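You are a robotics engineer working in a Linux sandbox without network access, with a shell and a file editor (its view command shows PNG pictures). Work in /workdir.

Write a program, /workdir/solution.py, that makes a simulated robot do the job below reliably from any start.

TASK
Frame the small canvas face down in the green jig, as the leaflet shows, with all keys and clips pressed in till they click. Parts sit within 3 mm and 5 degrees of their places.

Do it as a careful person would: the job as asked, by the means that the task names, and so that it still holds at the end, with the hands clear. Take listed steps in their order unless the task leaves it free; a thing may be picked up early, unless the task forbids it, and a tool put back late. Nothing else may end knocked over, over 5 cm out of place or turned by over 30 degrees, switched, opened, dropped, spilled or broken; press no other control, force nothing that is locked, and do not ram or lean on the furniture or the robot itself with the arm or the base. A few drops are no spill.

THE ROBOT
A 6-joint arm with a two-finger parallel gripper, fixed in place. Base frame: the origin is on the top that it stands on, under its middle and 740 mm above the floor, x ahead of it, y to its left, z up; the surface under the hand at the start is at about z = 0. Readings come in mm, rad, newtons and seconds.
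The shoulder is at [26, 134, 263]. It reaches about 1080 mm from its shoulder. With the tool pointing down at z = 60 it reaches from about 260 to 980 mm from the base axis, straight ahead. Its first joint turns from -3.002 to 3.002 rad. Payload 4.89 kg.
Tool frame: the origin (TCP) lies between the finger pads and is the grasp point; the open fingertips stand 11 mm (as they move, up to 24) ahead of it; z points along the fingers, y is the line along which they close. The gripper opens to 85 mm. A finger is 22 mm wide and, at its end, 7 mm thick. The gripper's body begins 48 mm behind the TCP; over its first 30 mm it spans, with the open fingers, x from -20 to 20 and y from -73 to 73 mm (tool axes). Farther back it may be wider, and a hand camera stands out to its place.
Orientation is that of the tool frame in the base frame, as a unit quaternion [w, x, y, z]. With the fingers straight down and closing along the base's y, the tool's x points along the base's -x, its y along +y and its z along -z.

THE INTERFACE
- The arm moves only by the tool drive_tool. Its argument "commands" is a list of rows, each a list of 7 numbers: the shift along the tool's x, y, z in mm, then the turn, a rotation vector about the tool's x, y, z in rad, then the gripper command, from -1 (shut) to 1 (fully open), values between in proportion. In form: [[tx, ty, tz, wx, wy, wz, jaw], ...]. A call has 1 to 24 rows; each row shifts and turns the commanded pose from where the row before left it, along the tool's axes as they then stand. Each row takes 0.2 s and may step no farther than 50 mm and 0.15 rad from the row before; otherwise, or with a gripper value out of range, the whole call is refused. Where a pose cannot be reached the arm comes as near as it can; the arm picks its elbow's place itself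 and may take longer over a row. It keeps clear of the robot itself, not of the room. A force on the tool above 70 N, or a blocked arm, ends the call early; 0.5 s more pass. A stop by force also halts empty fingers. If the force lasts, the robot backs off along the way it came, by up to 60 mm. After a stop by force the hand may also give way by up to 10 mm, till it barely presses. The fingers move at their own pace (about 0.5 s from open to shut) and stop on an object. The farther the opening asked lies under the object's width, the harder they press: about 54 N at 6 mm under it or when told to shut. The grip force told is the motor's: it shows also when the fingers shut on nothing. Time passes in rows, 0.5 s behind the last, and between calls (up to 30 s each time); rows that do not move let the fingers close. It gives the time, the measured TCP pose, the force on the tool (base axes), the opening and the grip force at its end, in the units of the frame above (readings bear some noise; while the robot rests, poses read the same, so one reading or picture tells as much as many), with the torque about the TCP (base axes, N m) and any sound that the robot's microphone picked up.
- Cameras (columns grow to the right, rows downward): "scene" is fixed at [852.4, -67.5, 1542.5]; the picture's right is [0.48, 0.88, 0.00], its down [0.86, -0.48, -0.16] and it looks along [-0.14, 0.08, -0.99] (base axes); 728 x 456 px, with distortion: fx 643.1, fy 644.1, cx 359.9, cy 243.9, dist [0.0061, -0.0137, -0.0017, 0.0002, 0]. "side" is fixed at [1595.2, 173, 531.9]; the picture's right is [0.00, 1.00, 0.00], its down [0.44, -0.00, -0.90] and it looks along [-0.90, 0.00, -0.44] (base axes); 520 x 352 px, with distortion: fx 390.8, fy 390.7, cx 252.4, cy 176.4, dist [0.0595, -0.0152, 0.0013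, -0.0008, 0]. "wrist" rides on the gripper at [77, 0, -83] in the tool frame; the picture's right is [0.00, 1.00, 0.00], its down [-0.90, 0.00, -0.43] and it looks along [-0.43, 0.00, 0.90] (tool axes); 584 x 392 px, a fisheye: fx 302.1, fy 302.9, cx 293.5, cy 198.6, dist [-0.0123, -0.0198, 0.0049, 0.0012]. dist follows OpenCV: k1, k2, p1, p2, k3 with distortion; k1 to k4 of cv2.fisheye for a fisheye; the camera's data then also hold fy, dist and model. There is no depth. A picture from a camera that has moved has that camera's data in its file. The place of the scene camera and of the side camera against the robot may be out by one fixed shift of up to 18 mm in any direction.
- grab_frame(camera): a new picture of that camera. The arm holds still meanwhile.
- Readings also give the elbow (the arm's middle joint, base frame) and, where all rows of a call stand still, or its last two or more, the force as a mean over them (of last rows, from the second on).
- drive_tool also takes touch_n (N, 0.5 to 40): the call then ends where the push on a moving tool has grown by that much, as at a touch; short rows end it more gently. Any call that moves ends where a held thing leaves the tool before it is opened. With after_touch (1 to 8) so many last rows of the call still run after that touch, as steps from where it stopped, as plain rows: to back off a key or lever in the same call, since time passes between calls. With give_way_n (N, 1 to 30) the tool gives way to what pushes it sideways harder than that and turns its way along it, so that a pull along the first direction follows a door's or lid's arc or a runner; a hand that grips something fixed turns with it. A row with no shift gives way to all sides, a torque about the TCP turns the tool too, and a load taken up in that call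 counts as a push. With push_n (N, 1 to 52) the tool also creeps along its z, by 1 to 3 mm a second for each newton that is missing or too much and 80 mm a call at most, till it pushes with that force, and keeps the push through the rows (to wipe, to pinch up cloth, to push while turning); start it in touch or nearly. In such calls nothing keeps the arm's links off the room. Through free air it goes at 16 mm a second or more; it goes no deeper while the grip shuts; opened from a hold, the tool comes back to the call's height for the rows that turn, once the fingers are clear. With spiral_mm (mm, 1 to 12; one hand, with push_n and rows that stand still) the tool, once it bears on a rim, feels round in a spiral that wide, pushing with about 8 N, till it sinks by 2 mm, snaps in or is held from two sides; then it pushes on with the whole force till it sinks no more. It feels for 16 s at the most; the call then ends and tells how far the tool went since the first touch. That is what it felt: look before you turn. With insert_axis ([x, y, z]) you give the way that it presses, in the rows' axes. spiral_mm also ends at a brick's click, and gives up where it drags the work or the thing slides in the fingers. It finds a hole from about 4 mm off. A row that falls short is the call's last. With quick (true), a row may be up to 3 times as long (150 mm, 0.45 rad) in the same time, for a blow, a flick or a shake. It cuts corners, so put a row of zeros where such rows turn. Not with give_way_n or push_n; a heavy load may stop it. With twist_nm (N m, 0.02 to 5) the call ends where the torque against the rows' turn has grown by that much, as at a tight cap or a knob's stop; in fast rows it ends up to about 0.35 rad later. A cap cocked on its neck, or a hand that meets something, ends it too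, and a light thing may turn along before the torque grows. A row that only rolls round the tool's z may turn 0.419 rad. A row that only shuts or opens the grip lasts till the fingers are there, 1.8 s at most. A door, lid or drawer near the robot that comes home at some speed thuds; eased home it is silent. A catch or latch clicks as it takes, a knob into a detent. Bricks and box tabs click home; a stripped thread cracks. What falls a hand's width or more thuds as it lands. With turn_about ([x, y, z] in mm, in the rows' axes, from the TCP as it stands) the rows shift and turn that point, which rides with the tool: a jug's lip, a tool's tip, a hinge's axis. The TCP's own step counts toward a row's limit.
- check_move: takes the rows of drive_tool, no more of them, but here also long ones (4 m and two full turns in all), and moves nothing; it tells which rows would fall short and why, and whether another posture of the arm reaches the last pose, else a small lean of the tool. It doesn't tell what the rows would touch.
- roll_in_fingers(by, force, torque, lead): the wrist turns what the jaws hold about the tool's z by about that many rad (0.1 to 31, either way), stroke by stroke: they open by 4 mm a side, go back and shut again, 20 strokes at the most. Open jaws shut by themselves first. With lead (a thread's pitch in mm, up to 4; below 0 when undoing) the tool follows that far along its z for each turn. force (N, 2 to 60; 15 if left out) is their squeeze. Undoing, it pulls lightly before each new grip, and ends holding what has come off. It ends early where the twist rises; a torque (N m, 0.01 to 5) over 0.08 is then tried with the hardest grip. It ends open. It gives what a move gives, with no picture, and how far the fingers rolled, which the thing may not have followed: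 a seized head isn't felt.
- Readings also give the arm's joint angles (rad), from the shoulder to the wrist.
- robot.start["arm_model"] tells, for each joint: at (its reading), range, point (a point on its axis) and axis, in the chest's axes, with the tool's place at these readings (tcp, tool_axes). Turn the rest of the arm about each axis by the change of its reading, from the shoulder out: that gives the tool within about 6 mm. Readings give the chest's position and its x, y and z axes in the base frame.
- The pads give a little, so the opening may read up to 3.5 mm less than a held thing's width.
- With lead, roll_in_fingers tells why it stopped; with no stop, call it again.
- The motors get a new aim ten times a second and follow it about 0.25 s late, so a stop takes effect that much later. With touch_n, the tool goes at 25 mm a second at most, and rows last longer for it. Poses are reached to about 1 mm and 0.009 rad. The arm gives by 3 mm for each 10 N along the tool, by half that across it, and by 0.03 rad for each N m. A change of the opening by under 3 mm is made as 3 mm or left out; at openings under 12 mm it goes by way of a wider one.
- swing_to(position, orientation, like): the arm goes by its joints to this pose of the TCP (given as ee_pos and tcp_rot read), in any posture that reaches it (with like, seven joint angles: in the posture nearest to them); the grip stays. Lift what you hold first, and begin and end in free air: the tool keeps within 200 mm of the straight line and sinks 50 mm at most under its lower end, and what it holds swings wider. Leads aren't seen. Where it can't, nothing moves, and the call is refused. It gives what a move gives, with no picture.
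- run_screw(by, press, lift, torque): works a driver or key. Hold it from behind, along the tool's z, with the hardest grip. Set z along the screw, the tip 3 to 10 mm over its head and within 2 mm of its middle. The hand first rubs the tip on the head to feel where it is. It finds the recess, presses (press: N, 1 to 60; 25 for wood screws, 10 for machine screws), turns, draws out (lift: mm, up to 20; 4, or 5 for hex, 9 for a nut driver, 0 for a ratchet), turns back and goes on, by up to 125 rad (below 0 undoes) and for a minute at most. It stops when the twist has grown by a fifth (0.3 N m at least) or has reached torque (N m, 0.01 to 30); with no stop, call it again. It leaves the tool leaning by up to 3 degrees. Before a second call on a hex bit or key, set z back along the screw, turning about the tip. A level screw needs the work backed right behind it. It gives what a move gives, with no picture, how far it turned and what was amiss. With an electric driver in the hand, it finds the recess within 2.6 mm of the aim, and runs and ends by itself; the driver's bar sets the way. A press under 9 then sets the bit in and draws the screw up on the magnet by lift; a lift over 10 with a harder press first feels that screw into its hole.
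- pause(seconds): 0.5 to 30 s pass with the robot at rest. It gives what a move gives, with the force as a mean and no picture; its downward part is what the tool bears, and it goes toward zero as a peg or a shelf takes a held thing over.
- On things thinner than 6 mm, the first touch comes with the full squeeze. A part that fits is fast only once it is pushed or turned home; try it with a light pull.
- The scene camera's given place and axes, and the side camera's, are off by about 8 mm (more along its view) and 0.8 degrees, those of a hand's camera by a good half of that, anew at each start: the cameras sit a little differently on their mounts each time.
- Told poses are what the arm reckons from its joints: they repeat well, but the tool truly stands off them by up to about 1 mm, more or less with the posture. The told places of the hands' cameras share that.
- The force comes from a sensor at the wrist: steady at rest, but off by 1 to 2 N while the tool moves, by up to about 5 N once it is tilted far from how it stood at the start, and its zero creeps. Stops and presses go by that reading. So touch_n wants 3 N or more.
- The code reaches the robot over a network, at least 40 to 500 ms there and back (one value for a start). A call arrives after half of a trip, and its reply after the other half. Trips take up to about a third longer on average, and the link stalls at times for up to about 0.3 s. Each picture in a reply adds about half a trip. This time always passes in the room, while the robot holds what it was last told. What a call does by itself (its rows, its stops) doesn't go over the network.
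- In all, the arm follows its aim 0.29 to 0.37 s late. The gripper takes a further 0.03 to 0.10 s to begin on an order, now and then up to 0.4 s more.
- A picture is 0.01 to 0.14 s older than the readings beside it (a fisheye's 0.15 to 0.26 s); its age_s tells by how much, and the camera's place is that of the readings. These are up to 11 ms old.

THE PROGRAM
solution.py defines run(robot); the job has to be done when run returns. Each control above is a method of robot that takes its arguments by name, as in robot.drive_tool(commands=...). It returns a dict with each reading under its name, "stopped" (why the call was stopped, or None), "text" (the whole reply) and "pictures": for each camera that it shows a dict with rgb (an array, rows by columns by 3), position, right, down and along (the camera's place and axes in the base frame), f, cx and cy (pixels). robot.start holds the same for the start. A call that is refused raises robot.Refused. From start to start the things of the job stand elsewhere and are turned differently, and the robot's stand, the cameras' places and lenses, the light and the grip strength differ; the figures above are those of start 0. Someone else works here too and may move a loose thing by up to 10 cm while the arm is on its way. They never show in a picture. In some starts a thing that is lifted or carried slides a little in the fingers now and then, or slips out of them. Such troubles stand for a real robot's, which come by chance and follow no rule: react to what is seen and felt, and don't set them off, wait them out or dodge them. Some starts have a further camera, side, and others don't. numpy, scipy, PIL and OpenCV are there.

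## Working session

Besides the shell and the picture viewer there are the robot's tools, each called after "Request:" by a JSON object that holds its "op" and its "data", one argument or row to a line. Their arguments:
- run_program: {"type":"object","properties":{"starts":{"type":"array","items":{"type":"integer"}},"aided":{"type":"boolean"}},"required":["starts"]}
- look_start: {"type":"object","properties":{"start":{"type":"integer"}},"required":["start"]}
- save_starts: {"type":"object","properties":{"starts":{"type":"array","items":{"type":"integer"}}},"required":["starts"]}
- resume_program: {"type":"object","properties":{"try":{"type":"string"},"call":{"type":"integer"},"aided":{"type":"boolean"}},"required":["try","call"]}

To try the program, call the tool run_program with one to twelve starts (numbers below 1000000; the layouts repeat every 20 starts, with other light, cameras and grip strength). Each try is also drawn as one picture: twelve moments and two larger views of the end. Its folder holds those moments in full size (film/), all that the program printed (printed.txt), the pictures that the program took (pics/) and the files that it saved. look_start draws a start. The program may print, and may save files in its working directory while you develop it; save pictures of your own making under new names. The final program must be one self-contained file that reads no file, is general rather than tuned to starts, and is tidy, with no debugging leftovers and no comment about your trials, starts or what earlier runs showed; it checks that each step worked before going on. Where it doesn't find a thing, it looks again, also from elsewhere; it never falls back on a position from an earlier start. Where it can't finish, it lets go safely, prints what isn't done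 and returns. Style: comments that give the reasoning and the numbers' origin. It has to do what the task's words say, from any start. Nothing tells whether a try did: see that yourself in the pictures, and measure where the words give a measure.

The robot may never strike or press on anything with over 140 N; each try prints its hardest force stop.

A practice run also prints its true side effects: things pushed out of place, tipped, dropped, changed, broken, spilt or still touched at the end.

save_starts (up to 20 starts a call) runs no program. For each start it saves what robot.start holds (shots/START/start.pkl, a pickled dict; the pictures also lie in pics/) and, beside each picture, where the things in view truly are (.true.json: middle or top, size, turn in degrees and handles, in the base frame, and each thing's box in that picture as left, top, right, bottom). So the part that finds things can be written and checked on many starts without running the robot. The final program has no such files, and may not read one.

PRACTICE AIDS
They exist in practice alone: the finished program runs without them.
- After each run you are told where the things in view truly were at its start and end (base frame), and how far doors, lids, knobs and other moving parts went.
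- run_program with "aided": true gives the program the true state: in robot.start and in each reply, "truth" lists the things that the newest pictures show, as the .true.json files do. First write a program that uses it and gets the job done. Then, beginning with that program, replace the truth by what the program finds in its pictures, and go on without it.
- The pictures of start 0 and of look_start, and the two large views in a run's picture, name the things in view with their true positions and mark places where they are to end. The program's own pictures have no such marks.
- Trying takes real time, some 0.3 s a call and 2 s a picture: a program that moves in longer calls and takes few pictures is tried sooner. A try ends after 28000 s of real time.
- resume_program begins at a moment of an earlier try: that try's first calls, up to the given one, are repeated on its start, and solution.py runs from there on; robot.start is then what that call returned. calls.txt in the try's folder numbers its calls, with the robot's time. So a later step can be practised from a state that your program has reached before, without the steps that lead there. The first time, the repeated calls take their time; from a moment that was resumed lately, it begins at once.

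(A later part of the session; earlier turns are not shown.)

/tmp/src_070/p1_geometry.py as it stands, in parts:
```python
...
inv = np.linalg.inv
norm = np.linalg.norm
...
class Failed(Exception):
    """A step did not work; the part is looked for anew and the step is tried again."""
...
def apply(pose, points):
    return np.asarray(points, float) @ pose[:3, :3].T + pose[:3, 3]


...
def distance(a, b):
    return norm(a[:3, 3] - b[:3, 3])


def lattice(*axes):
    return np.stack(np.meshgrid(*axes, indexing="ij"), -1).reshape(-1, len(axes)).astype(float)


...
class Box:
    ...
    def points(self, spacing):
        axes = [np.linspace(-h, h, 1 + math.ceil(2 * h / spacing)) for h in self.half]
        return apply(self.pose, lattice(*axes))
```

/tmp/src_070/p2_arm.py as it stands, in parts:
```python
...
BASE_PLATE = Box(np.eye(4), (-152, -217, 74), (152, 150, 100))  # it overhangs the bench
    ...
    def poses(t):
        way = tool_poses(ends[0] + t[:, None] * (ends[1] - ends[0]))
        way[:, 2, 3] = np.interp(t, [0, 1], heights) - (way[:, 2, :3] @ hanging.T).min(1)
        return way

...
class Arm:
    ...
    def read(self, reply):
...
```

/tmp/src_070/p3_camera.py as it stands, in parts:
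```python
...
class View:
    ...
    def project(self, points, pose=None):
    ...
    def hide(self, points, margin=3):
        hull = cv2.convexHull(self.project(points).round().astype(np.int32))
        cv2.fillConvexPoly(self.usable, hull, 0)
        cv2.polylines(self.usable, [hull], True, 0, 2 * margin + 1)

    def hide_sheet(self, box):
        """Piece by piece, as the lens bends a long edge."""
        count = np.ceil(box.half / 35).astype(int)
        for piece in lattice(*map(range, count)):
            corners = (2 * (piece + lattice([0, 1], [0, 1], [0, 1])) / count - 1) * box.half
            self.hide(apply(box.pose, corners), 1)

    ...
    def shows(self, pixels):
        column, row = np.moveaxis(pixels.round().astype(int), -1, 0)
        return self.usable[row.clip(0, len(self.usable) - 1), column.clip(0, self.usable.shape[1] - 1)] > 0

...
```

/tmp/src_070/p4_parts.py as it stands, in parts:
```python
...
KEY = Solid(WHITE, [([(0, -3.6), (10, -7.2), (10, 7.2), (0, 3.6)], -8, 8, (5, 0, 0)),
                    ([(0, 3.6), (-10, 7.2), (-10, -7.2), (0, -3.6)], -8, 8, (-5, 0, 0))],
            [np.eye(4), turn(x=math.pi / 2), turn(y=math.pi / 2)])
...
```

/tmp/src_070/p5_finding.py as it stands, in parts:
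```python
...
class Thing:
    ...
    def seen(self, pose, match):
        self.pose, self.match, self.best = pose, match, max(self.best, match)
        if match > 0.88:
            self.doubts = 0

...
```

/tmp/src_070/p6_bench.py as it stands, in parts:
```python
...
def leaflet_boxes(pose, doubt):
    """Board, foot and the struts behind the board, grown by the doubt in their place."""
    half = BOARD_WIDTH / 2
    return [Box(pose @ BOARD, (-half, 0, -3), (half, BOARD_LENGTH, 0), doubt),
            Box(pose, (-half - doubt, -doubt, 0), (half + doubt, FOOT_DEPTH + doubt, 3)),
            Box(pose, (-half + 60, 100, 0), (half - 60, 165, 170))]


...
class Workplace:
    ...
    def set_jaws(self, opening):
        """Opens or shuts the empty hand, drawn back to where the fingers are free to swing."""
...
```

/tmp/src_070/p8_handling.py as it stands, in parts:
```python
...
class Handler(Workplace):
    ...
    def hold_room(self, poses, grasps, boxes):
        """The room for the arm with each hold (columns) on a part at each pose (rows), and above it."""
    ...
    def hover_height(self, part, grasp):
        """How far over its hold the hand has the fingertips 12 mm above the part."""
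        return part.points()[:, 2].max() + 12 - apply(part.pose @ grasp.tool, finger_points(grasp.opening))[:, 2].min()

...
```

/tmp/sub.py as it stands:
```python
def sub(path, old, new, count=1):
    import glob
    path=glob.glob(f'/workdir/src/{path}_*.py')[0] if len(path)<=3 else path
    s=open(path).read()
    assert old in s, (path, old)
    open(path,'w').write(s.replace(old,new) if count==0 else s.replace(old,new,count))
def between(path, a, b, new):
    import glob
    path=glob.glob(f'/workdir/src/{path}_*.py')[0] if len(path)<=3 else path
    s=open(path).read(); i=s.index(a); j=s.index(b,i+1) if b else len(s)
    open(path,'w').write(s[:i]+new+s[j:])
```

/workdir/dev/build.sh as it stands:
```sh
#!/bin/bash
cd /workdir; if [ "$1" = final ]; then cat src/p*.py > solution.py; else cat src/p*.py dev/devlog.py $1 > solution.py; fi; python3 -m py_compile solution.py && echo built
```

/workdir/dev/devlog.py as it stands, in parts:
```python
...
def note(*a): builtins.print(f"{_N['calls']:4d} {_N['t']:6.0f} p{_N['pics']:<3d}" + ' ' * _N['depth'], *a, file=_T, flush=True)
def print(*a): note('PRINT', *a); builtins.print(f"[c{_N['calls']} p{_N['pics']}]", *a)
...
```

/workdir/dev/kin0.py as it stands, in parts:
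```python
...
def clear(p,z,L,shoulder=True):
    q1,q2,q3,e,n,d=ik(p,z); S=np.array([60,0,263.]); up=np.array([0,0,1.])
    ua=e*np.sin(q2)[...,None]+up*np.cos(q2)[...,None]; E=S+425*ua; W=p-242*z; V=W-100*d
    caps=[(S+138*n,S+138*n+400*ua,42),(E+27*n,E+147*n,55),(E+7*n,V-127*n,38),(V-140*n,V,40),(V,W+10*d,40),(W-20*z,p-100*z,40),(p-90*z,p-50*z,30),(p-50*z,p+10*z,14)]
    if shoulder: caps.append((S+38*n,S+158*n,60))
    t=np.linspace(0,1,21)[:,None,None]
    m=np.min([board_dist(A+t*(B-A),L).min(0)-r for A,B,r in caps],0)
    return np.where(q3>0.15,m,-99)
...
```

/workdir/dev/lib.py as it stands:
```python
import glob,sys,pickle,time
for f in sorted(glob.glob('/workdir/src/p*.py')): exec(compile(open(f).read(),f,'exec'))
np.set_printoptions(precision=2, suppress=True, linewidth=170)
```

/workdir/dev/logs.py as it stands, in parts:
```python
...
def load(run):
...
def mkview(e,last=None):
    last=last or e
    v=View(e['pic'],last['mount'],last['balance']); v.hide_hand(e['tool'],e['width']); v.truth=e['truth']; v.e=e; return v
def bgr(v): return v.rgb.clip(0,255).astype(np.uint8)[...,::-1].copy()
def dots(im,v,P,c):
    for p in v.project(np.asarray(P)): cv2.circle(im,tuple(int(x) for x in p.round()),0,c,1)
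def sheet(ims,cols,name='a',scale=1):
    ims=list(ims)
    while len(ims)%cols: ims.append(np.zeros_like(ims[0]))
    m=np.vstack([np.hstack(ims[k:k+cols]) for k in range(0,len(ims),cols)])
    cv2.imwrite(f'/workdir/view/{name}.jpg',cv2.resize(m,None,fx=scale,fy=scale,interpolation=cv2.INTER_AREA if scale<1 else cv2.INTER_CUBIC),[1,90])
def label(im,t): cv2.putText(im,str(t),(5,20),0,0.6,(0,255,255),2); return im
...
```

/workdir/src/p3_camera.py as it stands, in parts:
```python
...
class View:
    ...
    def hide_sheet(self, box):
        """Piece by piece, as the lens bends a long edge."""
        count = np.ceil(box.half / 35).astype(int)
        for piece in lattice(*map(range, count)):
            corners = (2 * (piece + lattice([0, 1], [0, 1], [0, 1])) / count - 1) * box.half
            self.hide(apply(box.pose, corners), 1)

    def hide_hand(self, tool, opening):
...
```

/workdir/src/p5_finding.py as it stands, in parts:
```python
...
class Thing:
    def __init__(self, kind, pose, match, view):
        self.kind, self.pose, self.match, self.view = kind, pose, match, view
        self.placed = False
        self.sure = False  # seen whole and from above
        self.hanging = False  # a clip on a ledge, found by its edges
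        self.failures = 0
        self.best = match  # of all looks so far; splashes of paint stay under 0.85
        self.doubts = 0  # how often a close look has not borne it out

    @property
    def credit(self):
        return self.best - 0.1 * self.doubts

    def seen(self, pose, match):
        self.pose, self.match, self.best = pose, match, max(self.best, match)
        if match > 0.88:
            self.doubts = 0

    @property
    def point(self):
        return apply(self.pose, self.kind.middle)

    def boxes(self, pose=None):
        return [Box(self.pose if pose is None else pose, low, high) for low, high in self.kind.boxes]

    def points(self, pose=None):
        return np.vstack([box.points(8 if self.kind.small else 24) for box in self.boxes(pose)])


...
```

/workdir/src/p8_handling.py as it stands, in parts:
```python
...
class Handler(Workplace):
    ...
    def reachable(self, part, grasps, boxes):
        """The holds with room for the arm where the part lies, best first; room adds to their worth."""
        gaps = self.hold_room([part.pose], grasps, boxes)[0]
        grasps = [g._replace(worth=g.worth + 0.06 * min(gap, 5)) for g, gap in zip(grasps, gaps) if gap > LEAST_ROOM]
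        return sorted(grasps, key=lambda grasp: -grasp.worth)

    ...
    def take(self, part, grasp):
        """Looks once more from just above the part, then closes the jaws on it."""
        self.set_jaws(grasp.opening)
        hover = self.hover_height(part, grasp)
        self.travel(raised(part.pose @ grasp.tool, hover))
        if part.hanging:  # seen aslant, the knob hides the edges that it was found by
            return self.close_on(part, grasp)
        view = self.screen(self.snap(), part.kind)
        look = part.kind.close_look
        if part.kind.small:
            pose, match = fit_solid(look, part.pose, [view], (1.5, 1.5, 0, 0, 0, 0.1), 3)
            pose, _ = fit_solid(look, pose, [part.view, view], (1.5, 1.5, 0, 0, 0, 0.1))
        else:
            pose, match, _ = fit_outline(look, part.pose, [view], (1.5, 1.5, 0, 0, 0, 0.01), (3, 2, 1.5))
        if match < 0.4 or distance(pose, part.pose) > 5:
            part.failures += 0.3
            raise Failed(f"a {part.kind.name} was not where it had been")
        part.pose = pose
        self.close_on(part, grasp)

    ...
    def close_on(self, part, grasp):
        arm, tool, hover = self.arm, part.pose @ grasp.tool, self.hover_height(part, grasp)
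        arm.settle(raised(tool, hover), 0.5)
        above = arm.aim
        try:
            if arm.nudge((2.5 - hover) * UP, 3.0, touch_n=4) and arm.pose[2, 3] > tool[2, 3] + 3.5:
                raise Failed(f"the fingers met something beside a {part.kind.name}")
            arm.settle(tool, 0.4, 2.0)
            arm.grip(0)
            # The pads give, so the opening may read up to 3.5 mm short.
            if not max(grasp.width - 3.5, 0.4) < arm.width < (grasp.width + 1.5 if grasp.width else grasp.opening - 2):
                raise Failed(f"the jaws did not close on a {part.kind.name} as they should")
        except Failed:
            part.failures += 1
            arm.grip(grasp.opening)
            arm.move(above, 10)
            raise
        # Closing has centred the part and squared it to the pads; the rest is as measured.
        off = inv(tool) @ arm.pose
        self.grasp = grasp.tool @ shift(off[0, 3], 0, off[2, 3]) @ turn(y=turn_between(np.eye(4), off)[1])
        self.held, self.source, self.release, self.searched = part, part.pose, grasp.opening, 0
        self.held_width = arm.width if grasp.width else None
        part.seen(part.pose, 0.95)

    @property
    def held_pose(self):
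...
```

```bash
cd /workdir; cat > /tmp/k13.py <<'EOF'
exec(open('/workdir/dev/logs.py').read().split("if __name__")[0])
ims=[]
for run,idx in (('071_start3',(96,98,100)),('071_start6',(74,77,90))):
    L=load(run)
    for i in idx:
        e=L[i]; v=mkview(e); im=bgr(v); im[v.usable==0]//=2
        for t in e['things']:
            if t[0]=='key' and not t[2]: dots(im,v,apply(t[1],KEY.corners),(0,0,255))
        ims.append(label(im,f"{run[-2:]} {i} {e['by'][:25]}"))
        print(run,i,e['tool'][:3,3],e['tool'][:3,2],e['width'], [(t[0],t[1][:3,3].round()) for t in e['things'] if not t[2] and norm(t[1][:3,3]-e['tool'][:3,3])<200])
sheet(ims,3,'a',0.85)
EOF
export OMP_NUM_THREADS=1; python3 /tmp/k13.py; grep -v "fit fit_freely" runs/071_start3/trace.txt | awk '$1>=1270 && $1<=1345' | cut -c1-170 | grep -v " fit "
```

```text
071_start3 96 [662.8 433.3  81. ] [-0.3   0.   -0.95] 0.0 [('clip holder', array([693., 524.,   0.])), ('clip', array([613., 561.,   7.])), ('clip', array([803., 495.,   7.])), ('key', array([615., 433.,   8.]))]
071_start3 98 [603.  387.4  25.3] [-0.09 -0.36 -0.93] 85.1 [('clip holder', array([693., 524.,   0.])), ('clip', array([613., 561.,   7.])), ('key', array([615., 433.,   8.]))]
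071_start3 100 [613.8 428.4  51.3] [ 0.  0. -1.] 32.3 [('clip holder', array([693., 524.,   0.])), ('clip', array([613., 561.,   7.])), ('key', array([615., 433.,   8.]))]
071_start6 74 [264.5 687.3  80.5] [ 0.01 -0.31 -0.95] 31.7 [('clip holder', array([170., 759.,   0.])), ('clip', array([239., 865.,   7.])), ('clip', array([443., 636.,   7.])), ('key', array([265., 640.,   7.])), ('clip', array([277., 721.,   7.]))]
071_start6 77 [249.5 638.5  53.1] [ 0.49  0.06 -0.87] 31.7 [('clip', array([133., 504.,   7.])), ('clip holder', array([170., 759.,   0.])), ('clip', array([443., 636.,   7.])), ('key', array([264., 639.,   7.])), ('key', array([125., 560.,   7.]))]
071_start6 90 [249.2 638.1  52.1] [ 0.5   0.05 -0.86] 32.0 [('clip', array([133., 505.,   7.])), ('clip holder', array([170., 759.,   0.])), ('clip', array([443., 636.,   7.])), ('key', array([265., 640.,   7.])), ('clip', array([277., 722.,   7.]))]
1270   2234 p176      >  stopped in row 6: the force on the tool changed by as much as was asked; th [613.4 428.1  39. ] [0.2 0.3 1.1]
1271   2236 p176 PRINT trying again: the fingers met something beside a key
1271   2236 p176 recover the fi
1271   2236 p176 fill <seat key [-138.  108.]>
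1279   2247 p178  stands_on_foot <key [241. 166.   8.] m0.99 f18>
1290   2274 p180   foot True [1, 1] [0. 0. 1.]
1290   2274 p180  take <key [241. 166.   8.] m0.99 f18> <g o32 w0.59>
1296   2282 p181   close_on <key [241. 166.   8.] m0.99 f18> <g o32 w0.59>
1302   2291 p181      >  stopped in row 6: the force on the tool changed by as much as was asked; th [613.4 428.2  39. ] [ 0.4  0.  -0.1]
1303   2292 p181 PRINT trying again: the fingers met something beside a key
1303   2292 p181 recover the fi
1303   2292 p181 fill <seat key [-138.  108.]>
1311   2306 p183  stands_on_foot <key [241. 166.   8.] m0.99 f19>
1322   2335 p185   foot True [1, 1] [0. 0. 1.]
1322   2335 p185  take <key [241. 166.   8.] m0.99 f19> <g o32 w0.56>
1328   2344 p186   close_on <key [241. 166.   8.] m0.99 f19> <g o32 w0.56>
1339   2358 p186    =  [240.8 166.    8. ]/115.3 F [1.06 0.49 0.42] M [-0.07  0.15  0.02] w 20.1
1343   2368 p186 PRINT trying again: test drop: the held thing left the tool
1343   2368 p186 recover test d
1344   2369 p186  search_near 
```

View /workdir/view/a.jpg

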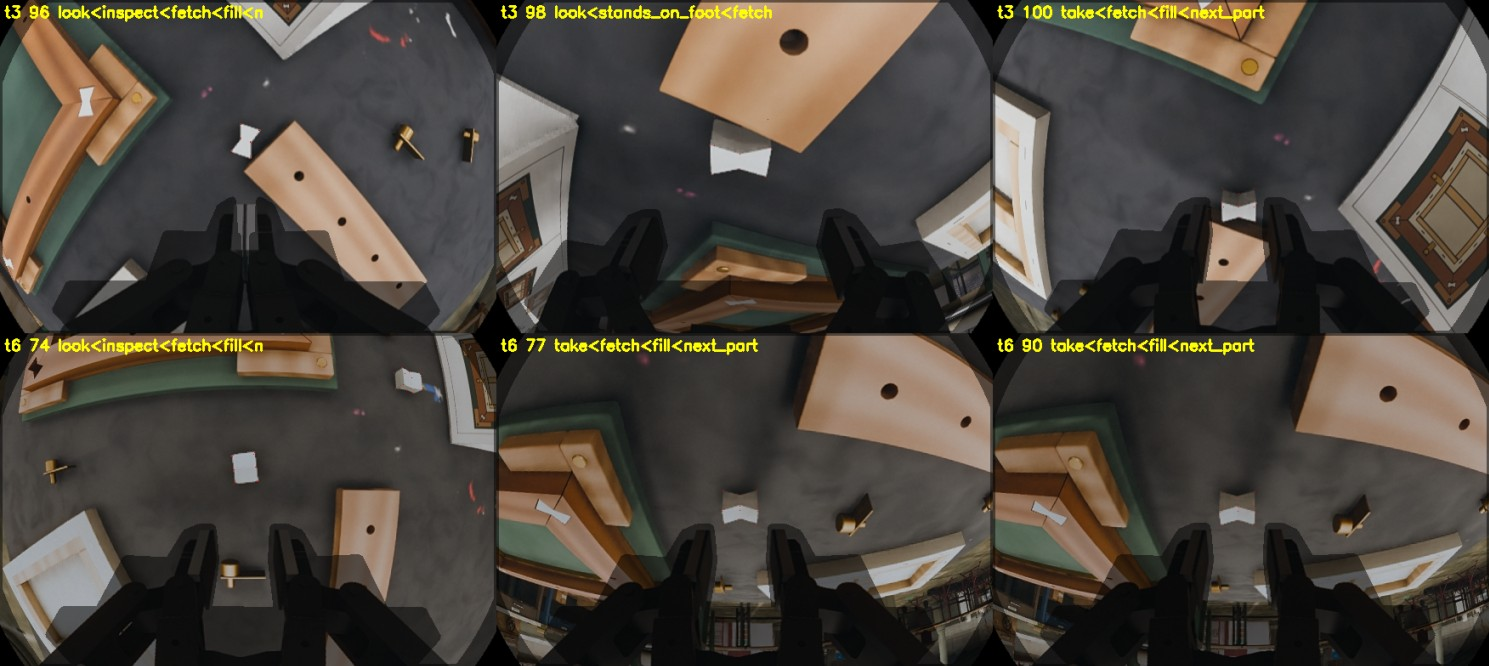

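```bash
cd /workdir; cat > /tmp/k14.py <<'EOF'
exec(open('/workdir/dev/logs.py').read().split("if __name__")[0])
e=load('071_start6')[77]; v=mkview(e); key=[t for t in e['things'] if t[0]=='key' and not t[2]][0][1]
p=v.project(key[:3,3]); print('before',v.shows(p), v.usable.mean())
for n,box in zip(('board','foot','plate'),leaflet_boxes(e['leaflet'],1.5)[:2]+[BASE_PLATE]):
    v.usable=v.field.copy(); v.hide_sheet(box); print(n,v.shows(p), v.usable.mean(), 'ahead by', ((box.points(40)-v.pose[:3,3])@v.pose[:3,2]).max())
EOF
export OMP_NUM_THREADS=1; python3 /tmp/k14.py; grep -n -B8 -A8 "above 70\|70 N\|force on the tool was\|too high" runs/071_start50/trace.txt | cut -c1-170 | head -40; grep "  > " runs/071_start50/trace.txt | grep -v "changed by" | cut -c1-170; for s in 3 6 9 12 50 79; do echo == $s; grep " foot " runs/071_start$s/trace.txt | awk '{$1=$2=$3=$4=""; print}' | uniq -c | tr -s ' ' | tr '\n' ';'; echo; done
```

```text
before True 0.7316579885378809
board False 0.12629735113223373 ahead by -0.5054087170235474
foot True 0.7316579885378809 ahead by 2.003925786464368
plate True 0.7316579885378809 ahead by -21.022560515006216
193- 758   1280 p86     fit take 0.99 [0.2 0.7 0.  0.  0.  0.1]
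194- 758   1280 p86     fit take 0.98 [-0.1 -0.4  0.   0.   0.  -0. ]
195- 758   1280 p86    close_on <key [-289.  -39.    8.] m1.00 f0> <g o32 w0.95>
196- 767   1292 p86     =  [-289.3  -38.4    8. ]/106.0 F [0.14 0.42 0.08] M [-0.07  0.    0.  ] w 19.9
197- 771   1298 p87    fit set_key 1.00 [ 0.9  0.3  0.   0.   0.  -0. ]
198- 771   1298 p87   sink [-137.8  108.9   37. ]/45.0 14.0 0.5  
199- 777   1306 p87      >  stopped in row 9: the force on the tool changed by as much as was asked; th [388.5 123.   69.1] [ 0.1 -0.1  0.4]
200- 778   1309 p87      >  stopped in row 9: the force on the tool changed by as much as was asked; th [388.1 123.2  68.8] [ 0.2 -0.7 -0.2]
201: 779   1313 p87      >  stopped in row 3: the force on the tool passed its limit at 70 N (the readi [388.9 124.1  60. ] [-0.6 -0.2  2.8]
202- 779   1313 p87    = True [-136.4  108.7   34.9]/44.7 F [-0.4  -0.4   6.06] M [-0.05 -0.07  0.02] w 19.9
203- 781   1316 p87   press <seat key [-138.  108.]> 
204- 791   1330 p87      > snap  [388.  122.   59.7] [-1.6  0.   7.1]
205- 792   1331 p87    = -0.299  F [-0.3  0.2 -0.8] M [-0.04 -0.08  0.  ] w 0.0
206- 797   1337 p88  PRINT the canvas is framed
207- 797   1337 p88  PRINT robot 1337 s, real 1323 s, cpu 123 s
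 349    603 p44      >  stopped in row 3: it sank and bears again, or is held from two sides; the c [583.1 319.3  60.2] [-0.6  0.   0.1]
 362    621 p44      > snap  [582.6 318.   59.8] [-3.7 -1.9 13.1]
 485    817 p57      >  stopped in row 3: it sank and bears again, or is held from two sides; the c [539.8 -28.6  60.1] [0.3 0.1 0. ]
 493    830 p57      > snap  [541.  -30.5  59.8] [-4.1  1.2 12.3]
 663   1113 p74      > snap  [735.8 165.   59.7] [-5.3 -0.6 13.9]
 779   1313 p87      >  stopped in row 3: the force on the tool passed its limit at 70 N (the readi [388.9 124.1  60. ] [-0.6 -0.2  2.8]
 791   1330 p87      > snap  [388.  122.   59.7] [-1.6  0.   7.1]
== 3
 2 True [1, 1] [0. 0. 1.]; 1 True [1, 0, 1] [0. 0. 1.]; 1 True [0, 1, 0, 1] [0. 0. 1.]; 1 False [2] [0. 1. 0.]; 2 True [1, 1] [0. 0. 1.]; 1 False [0, 0, 0, 0] [0. 0. 1.]; 20 True [1, 1] [0. 0. 1.]; 1 False [2] [0. 1. 0.]; 1 True [0, 1, 0, 1] [0. 0. 1.];
== 6
 1 True [1, 1] [0. 0. 1.]; 1 True [1, 0, 1] [0. 0. 1.]; 2 False [-2] [-0. 0. -1.]; 1 True [1, 1] [0. 0. 1.]; 1 False [-1, -2] [-0. 1. -0.]; 1 True [1, 1] [0. 0. 1.]; 1 False [-2] [-0. 0. -1.]; 2 False [-1, -2] [-0. 1. -0.]; 1 True [1, 1] [0. 0. 1.]; 20 False [-1, -2] [-0. 1. -0.];
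== 9
 1 False [0, 0, 0, 0] [0. 0. 1.]; 1 True [1, 1] [0. 0. 1.]; 1 True [0, 1, 0, 1] [0. 0. 1.]; 1 False [-2] [-0. 0. -1.]; 2 False [0, -2] [-0. 0. -1.]; 1 False [-1, -2] [-0. 1. -0.]; 1 True [1, 1] [0. 0. 1.]; 1 False [0, -2] [-0. 1. -0.]; 1 True [1, 1] [0. 0. 1.]; 1 False [0, 0, 0, 0] [0. 1. 0.]; 1 False [2] [0. 1. 0.]; 1 True [1, 1] [0. 0. 1.]; 1 False [0, 0, 0, 0] [0. 0. 1.]; 2 True [1, 1] [0. 0. 1.];
== 12
 1 True [1, 0, 1] [0. 0. 1.]; 2 True [1, 1] [0. 0. 1.]; 1 False [2] [0. 1. 0.]; 1 True [1, 1] [0. 0. 1.]; 1 False [2] [0. 1. 0.]; 1 True [1, 1] [0. 0. 1.]; 1 False [2] [0. 1. 0.]; 1 True [1, 1] [0. 0. 1.]; 1 False [-1, -2] [-0. 1. -0.]; 1 True [0, 1, 0, 1] [0. 0. 1.];
== 50
 1 False [-2] [-0. 0. -1.]; 2 True [1, 1] [0. 0. 1.]; 1 False [-2] [-0. 0. -1.]; 1 True [1, 1] [0. 0. 1.]; 1 False [-1, -2] [-0. 1. -0.]; 1 True [1, 1] [0. 0. 1.]; 1 False [2] [0. 1. 0.]; 1 True [1, 1] [0. 0. 1.]; 1 False [2] [0. 1. 0.]; 2 True [1, 1] [0. 0. 1.];
== 79
 1 True [1, 1] [0. 0. 1.]; 1 True [0, 1, 1] [0. 0. 1.]; 1 True [1, 1] [0. 0. 1.]; 1 False [-1, -2] [-0. 1. -0.]; 1 True [1, 1] [0. 0. 1.]; 1 False [-1, -2] [-0. 1. -0.]; 1 True [1, 1] [0. 0. 1.]; 1 False [0, 0, 0, 0] [0. 1. 0.]; 1 False [-1, 1, 2] [0. 1. 0.]; 1 True [1, 1] [0. 0. 1.]; 1 False [2] [0. 1. 0.]; 1 True [1, 1] [0. 0. 1.];
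```

```bash
cd /workdir; cat > /tmp/e2.py <<'EOF'
exec(open('/tmp/sub.py').read())
sub('p3','''        """Piece by piece, as the lens bends a long edge."""
        count = np.ceil(box.half / 35).astype(int)
        for piece in lattice(*map(range, count)):
            corners = (2 * (piece + lattice([0, 1], [0, 1], [0, 1])) / count - 1) * box.half
            self.hide(apply(box.pose, corners), 1)
''','''        """Piece by piece, as the lens bends a long edge. A piece behind the camera is left out:
        its corners would fall all round the picture."""
        count = np.ceil(box.half / 35).astype(int)
        for piece in lattice(*map(range, count)):
            corners = apply(box.pose, (2 * (piece + lattice([0, 1], [0, 1], [0, 1])) / count - 1) * box.half)
            if apply(inv(self.pose), corners)[:, 2].max() > 0:
                self.hide(corners, 1)
''')
sub('p5','''        self.failures = 0
''','''        self.failures = 0
        self.tried = []  # (tool's pose, failures till then) for each hold that has not worked
''')
sub('p5','''    @property
    def point(self):''','''    def just_tried(self, tool):
        """Whether the fingers have been there in vain; five failures later it may be tried again."""
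        return any(distance(tool, other) < 4 and abs(tool[:3, 1] @ other[:3, 1]) * tool[:3, 2] @ other[:3, 2] > 0.98
                   for other, failures in self.tried if self.failures < failures + 5)

    @property
    def point(self):''')
sub('p8','''        gaps = self.hold_room([part.pose], grasps, boxes)[0]
''','''        grasps = [grasp for grasp in grasps if not part.just_tried(part.pose @ grasp.tool)]
        gaps = self.hold_room([part.pose], grasps, boxes)[0]
''')
sub('p8','''        self.set_jaws(grasp.opening)
        hover = self.hover_height(part, grasp)
''','''        part.tried.append((part.pose @ grasp.tool, part.failures))
        self.set_jaws(grasp.opening)
        hover = self.hover_height(part, grasp)
''')
sub('p8','''        part.seen(part.pose, 0.95)
''','''        part.seen(part.pose, 0.95)
        part.tried.clear()
''')
EOF
python3 /tmp/e2.py; export OMP_NUM_THREADS=1; python3 /tmp/k14.py; cat dev/resume.py
```

```text
before True 0.7316579885378809
board True 0.7316579885378809 ahead by -0.5054087170235474
foot True 0.7316579885378809 ahead by 2.003925786464368
plate True 0.7316579885378809 ahead by -21.022560515006216

def restore(robot, run, call):
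    L = []
    with open(f'/workdir/runs/{run}/log.pkl', 'rb') as fh:
        while True:
            try: L.append(pickle.load(fh))
            except EOFError: break
    e = [x for x in L if x['call'] <= call][-1]
    f = Framer(_Robot(robot)); KIND = {k.name: k for k in COUNT}
    f.jig, f.leaflet, f.mount, f.gain, f.frame, f.leaflet_home, f.doubt = e['jig'], e['leaflet'], e['mount'], e['balance'], e['frame'], e['home'], 4.0
    for name, pose, placed, match in e['things']:
        t = Thing(KIND[name], pose, match, None); t.placed = placed; f.things.append(t)
        if placed:
            seat = min((s for s in f.seats if s.kind is t.kind), key=lambda s: distance(f.jig @ s.pose, pose)); seat.part, seat.done = t, True
    if e['held']:
        f.arm.opening = 0.0; f.grasp = e['held'][1]; f.held_width = f.arm.width; f.release = 26
        f.held = Thing(KIND[e['held'][0]], np.eye(4), 1, None); f.held.pose = f.source = f.held_pose
    return f
```

```bash
cd /workdir; cat > /tmp/x7.py <<'EOF'


_bring2 = Handler.bring; _S = dict(n=0)
def bring(self, pose):
    rng = _S.setdefault('rng', np.random.default_rng(int(abs(self.jig[0, 3] * 1e4))))
    if self.held.kind.small and _S['n'] < 6 and rng.random() < 0.35:
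        follow = self.arm.follow
        def cut(poses, **g):
            del self.arm.follow
            k = rng.integers(min(2, len(poses) - 1), len(poses)); _S['n'] += 1
            follow(poses[:k]); self.arm.opening = float(self.release); follow(poses[k:k + 2])
            raise Failed("T left the tool")
        self.arm.follow = cut
    try: _bring2(self, pose)
    finally: self.arm.__dict__.pop('follow', None)
Handler.bring = bring
_p = print
def print(*a):
    if 'T left' in str(a): note('PRINT', *a)
    else: _p(*[str(x)[:60] for x in a])
EOF
dev/build.sh /tmp/x7.py
```

```text
built
```

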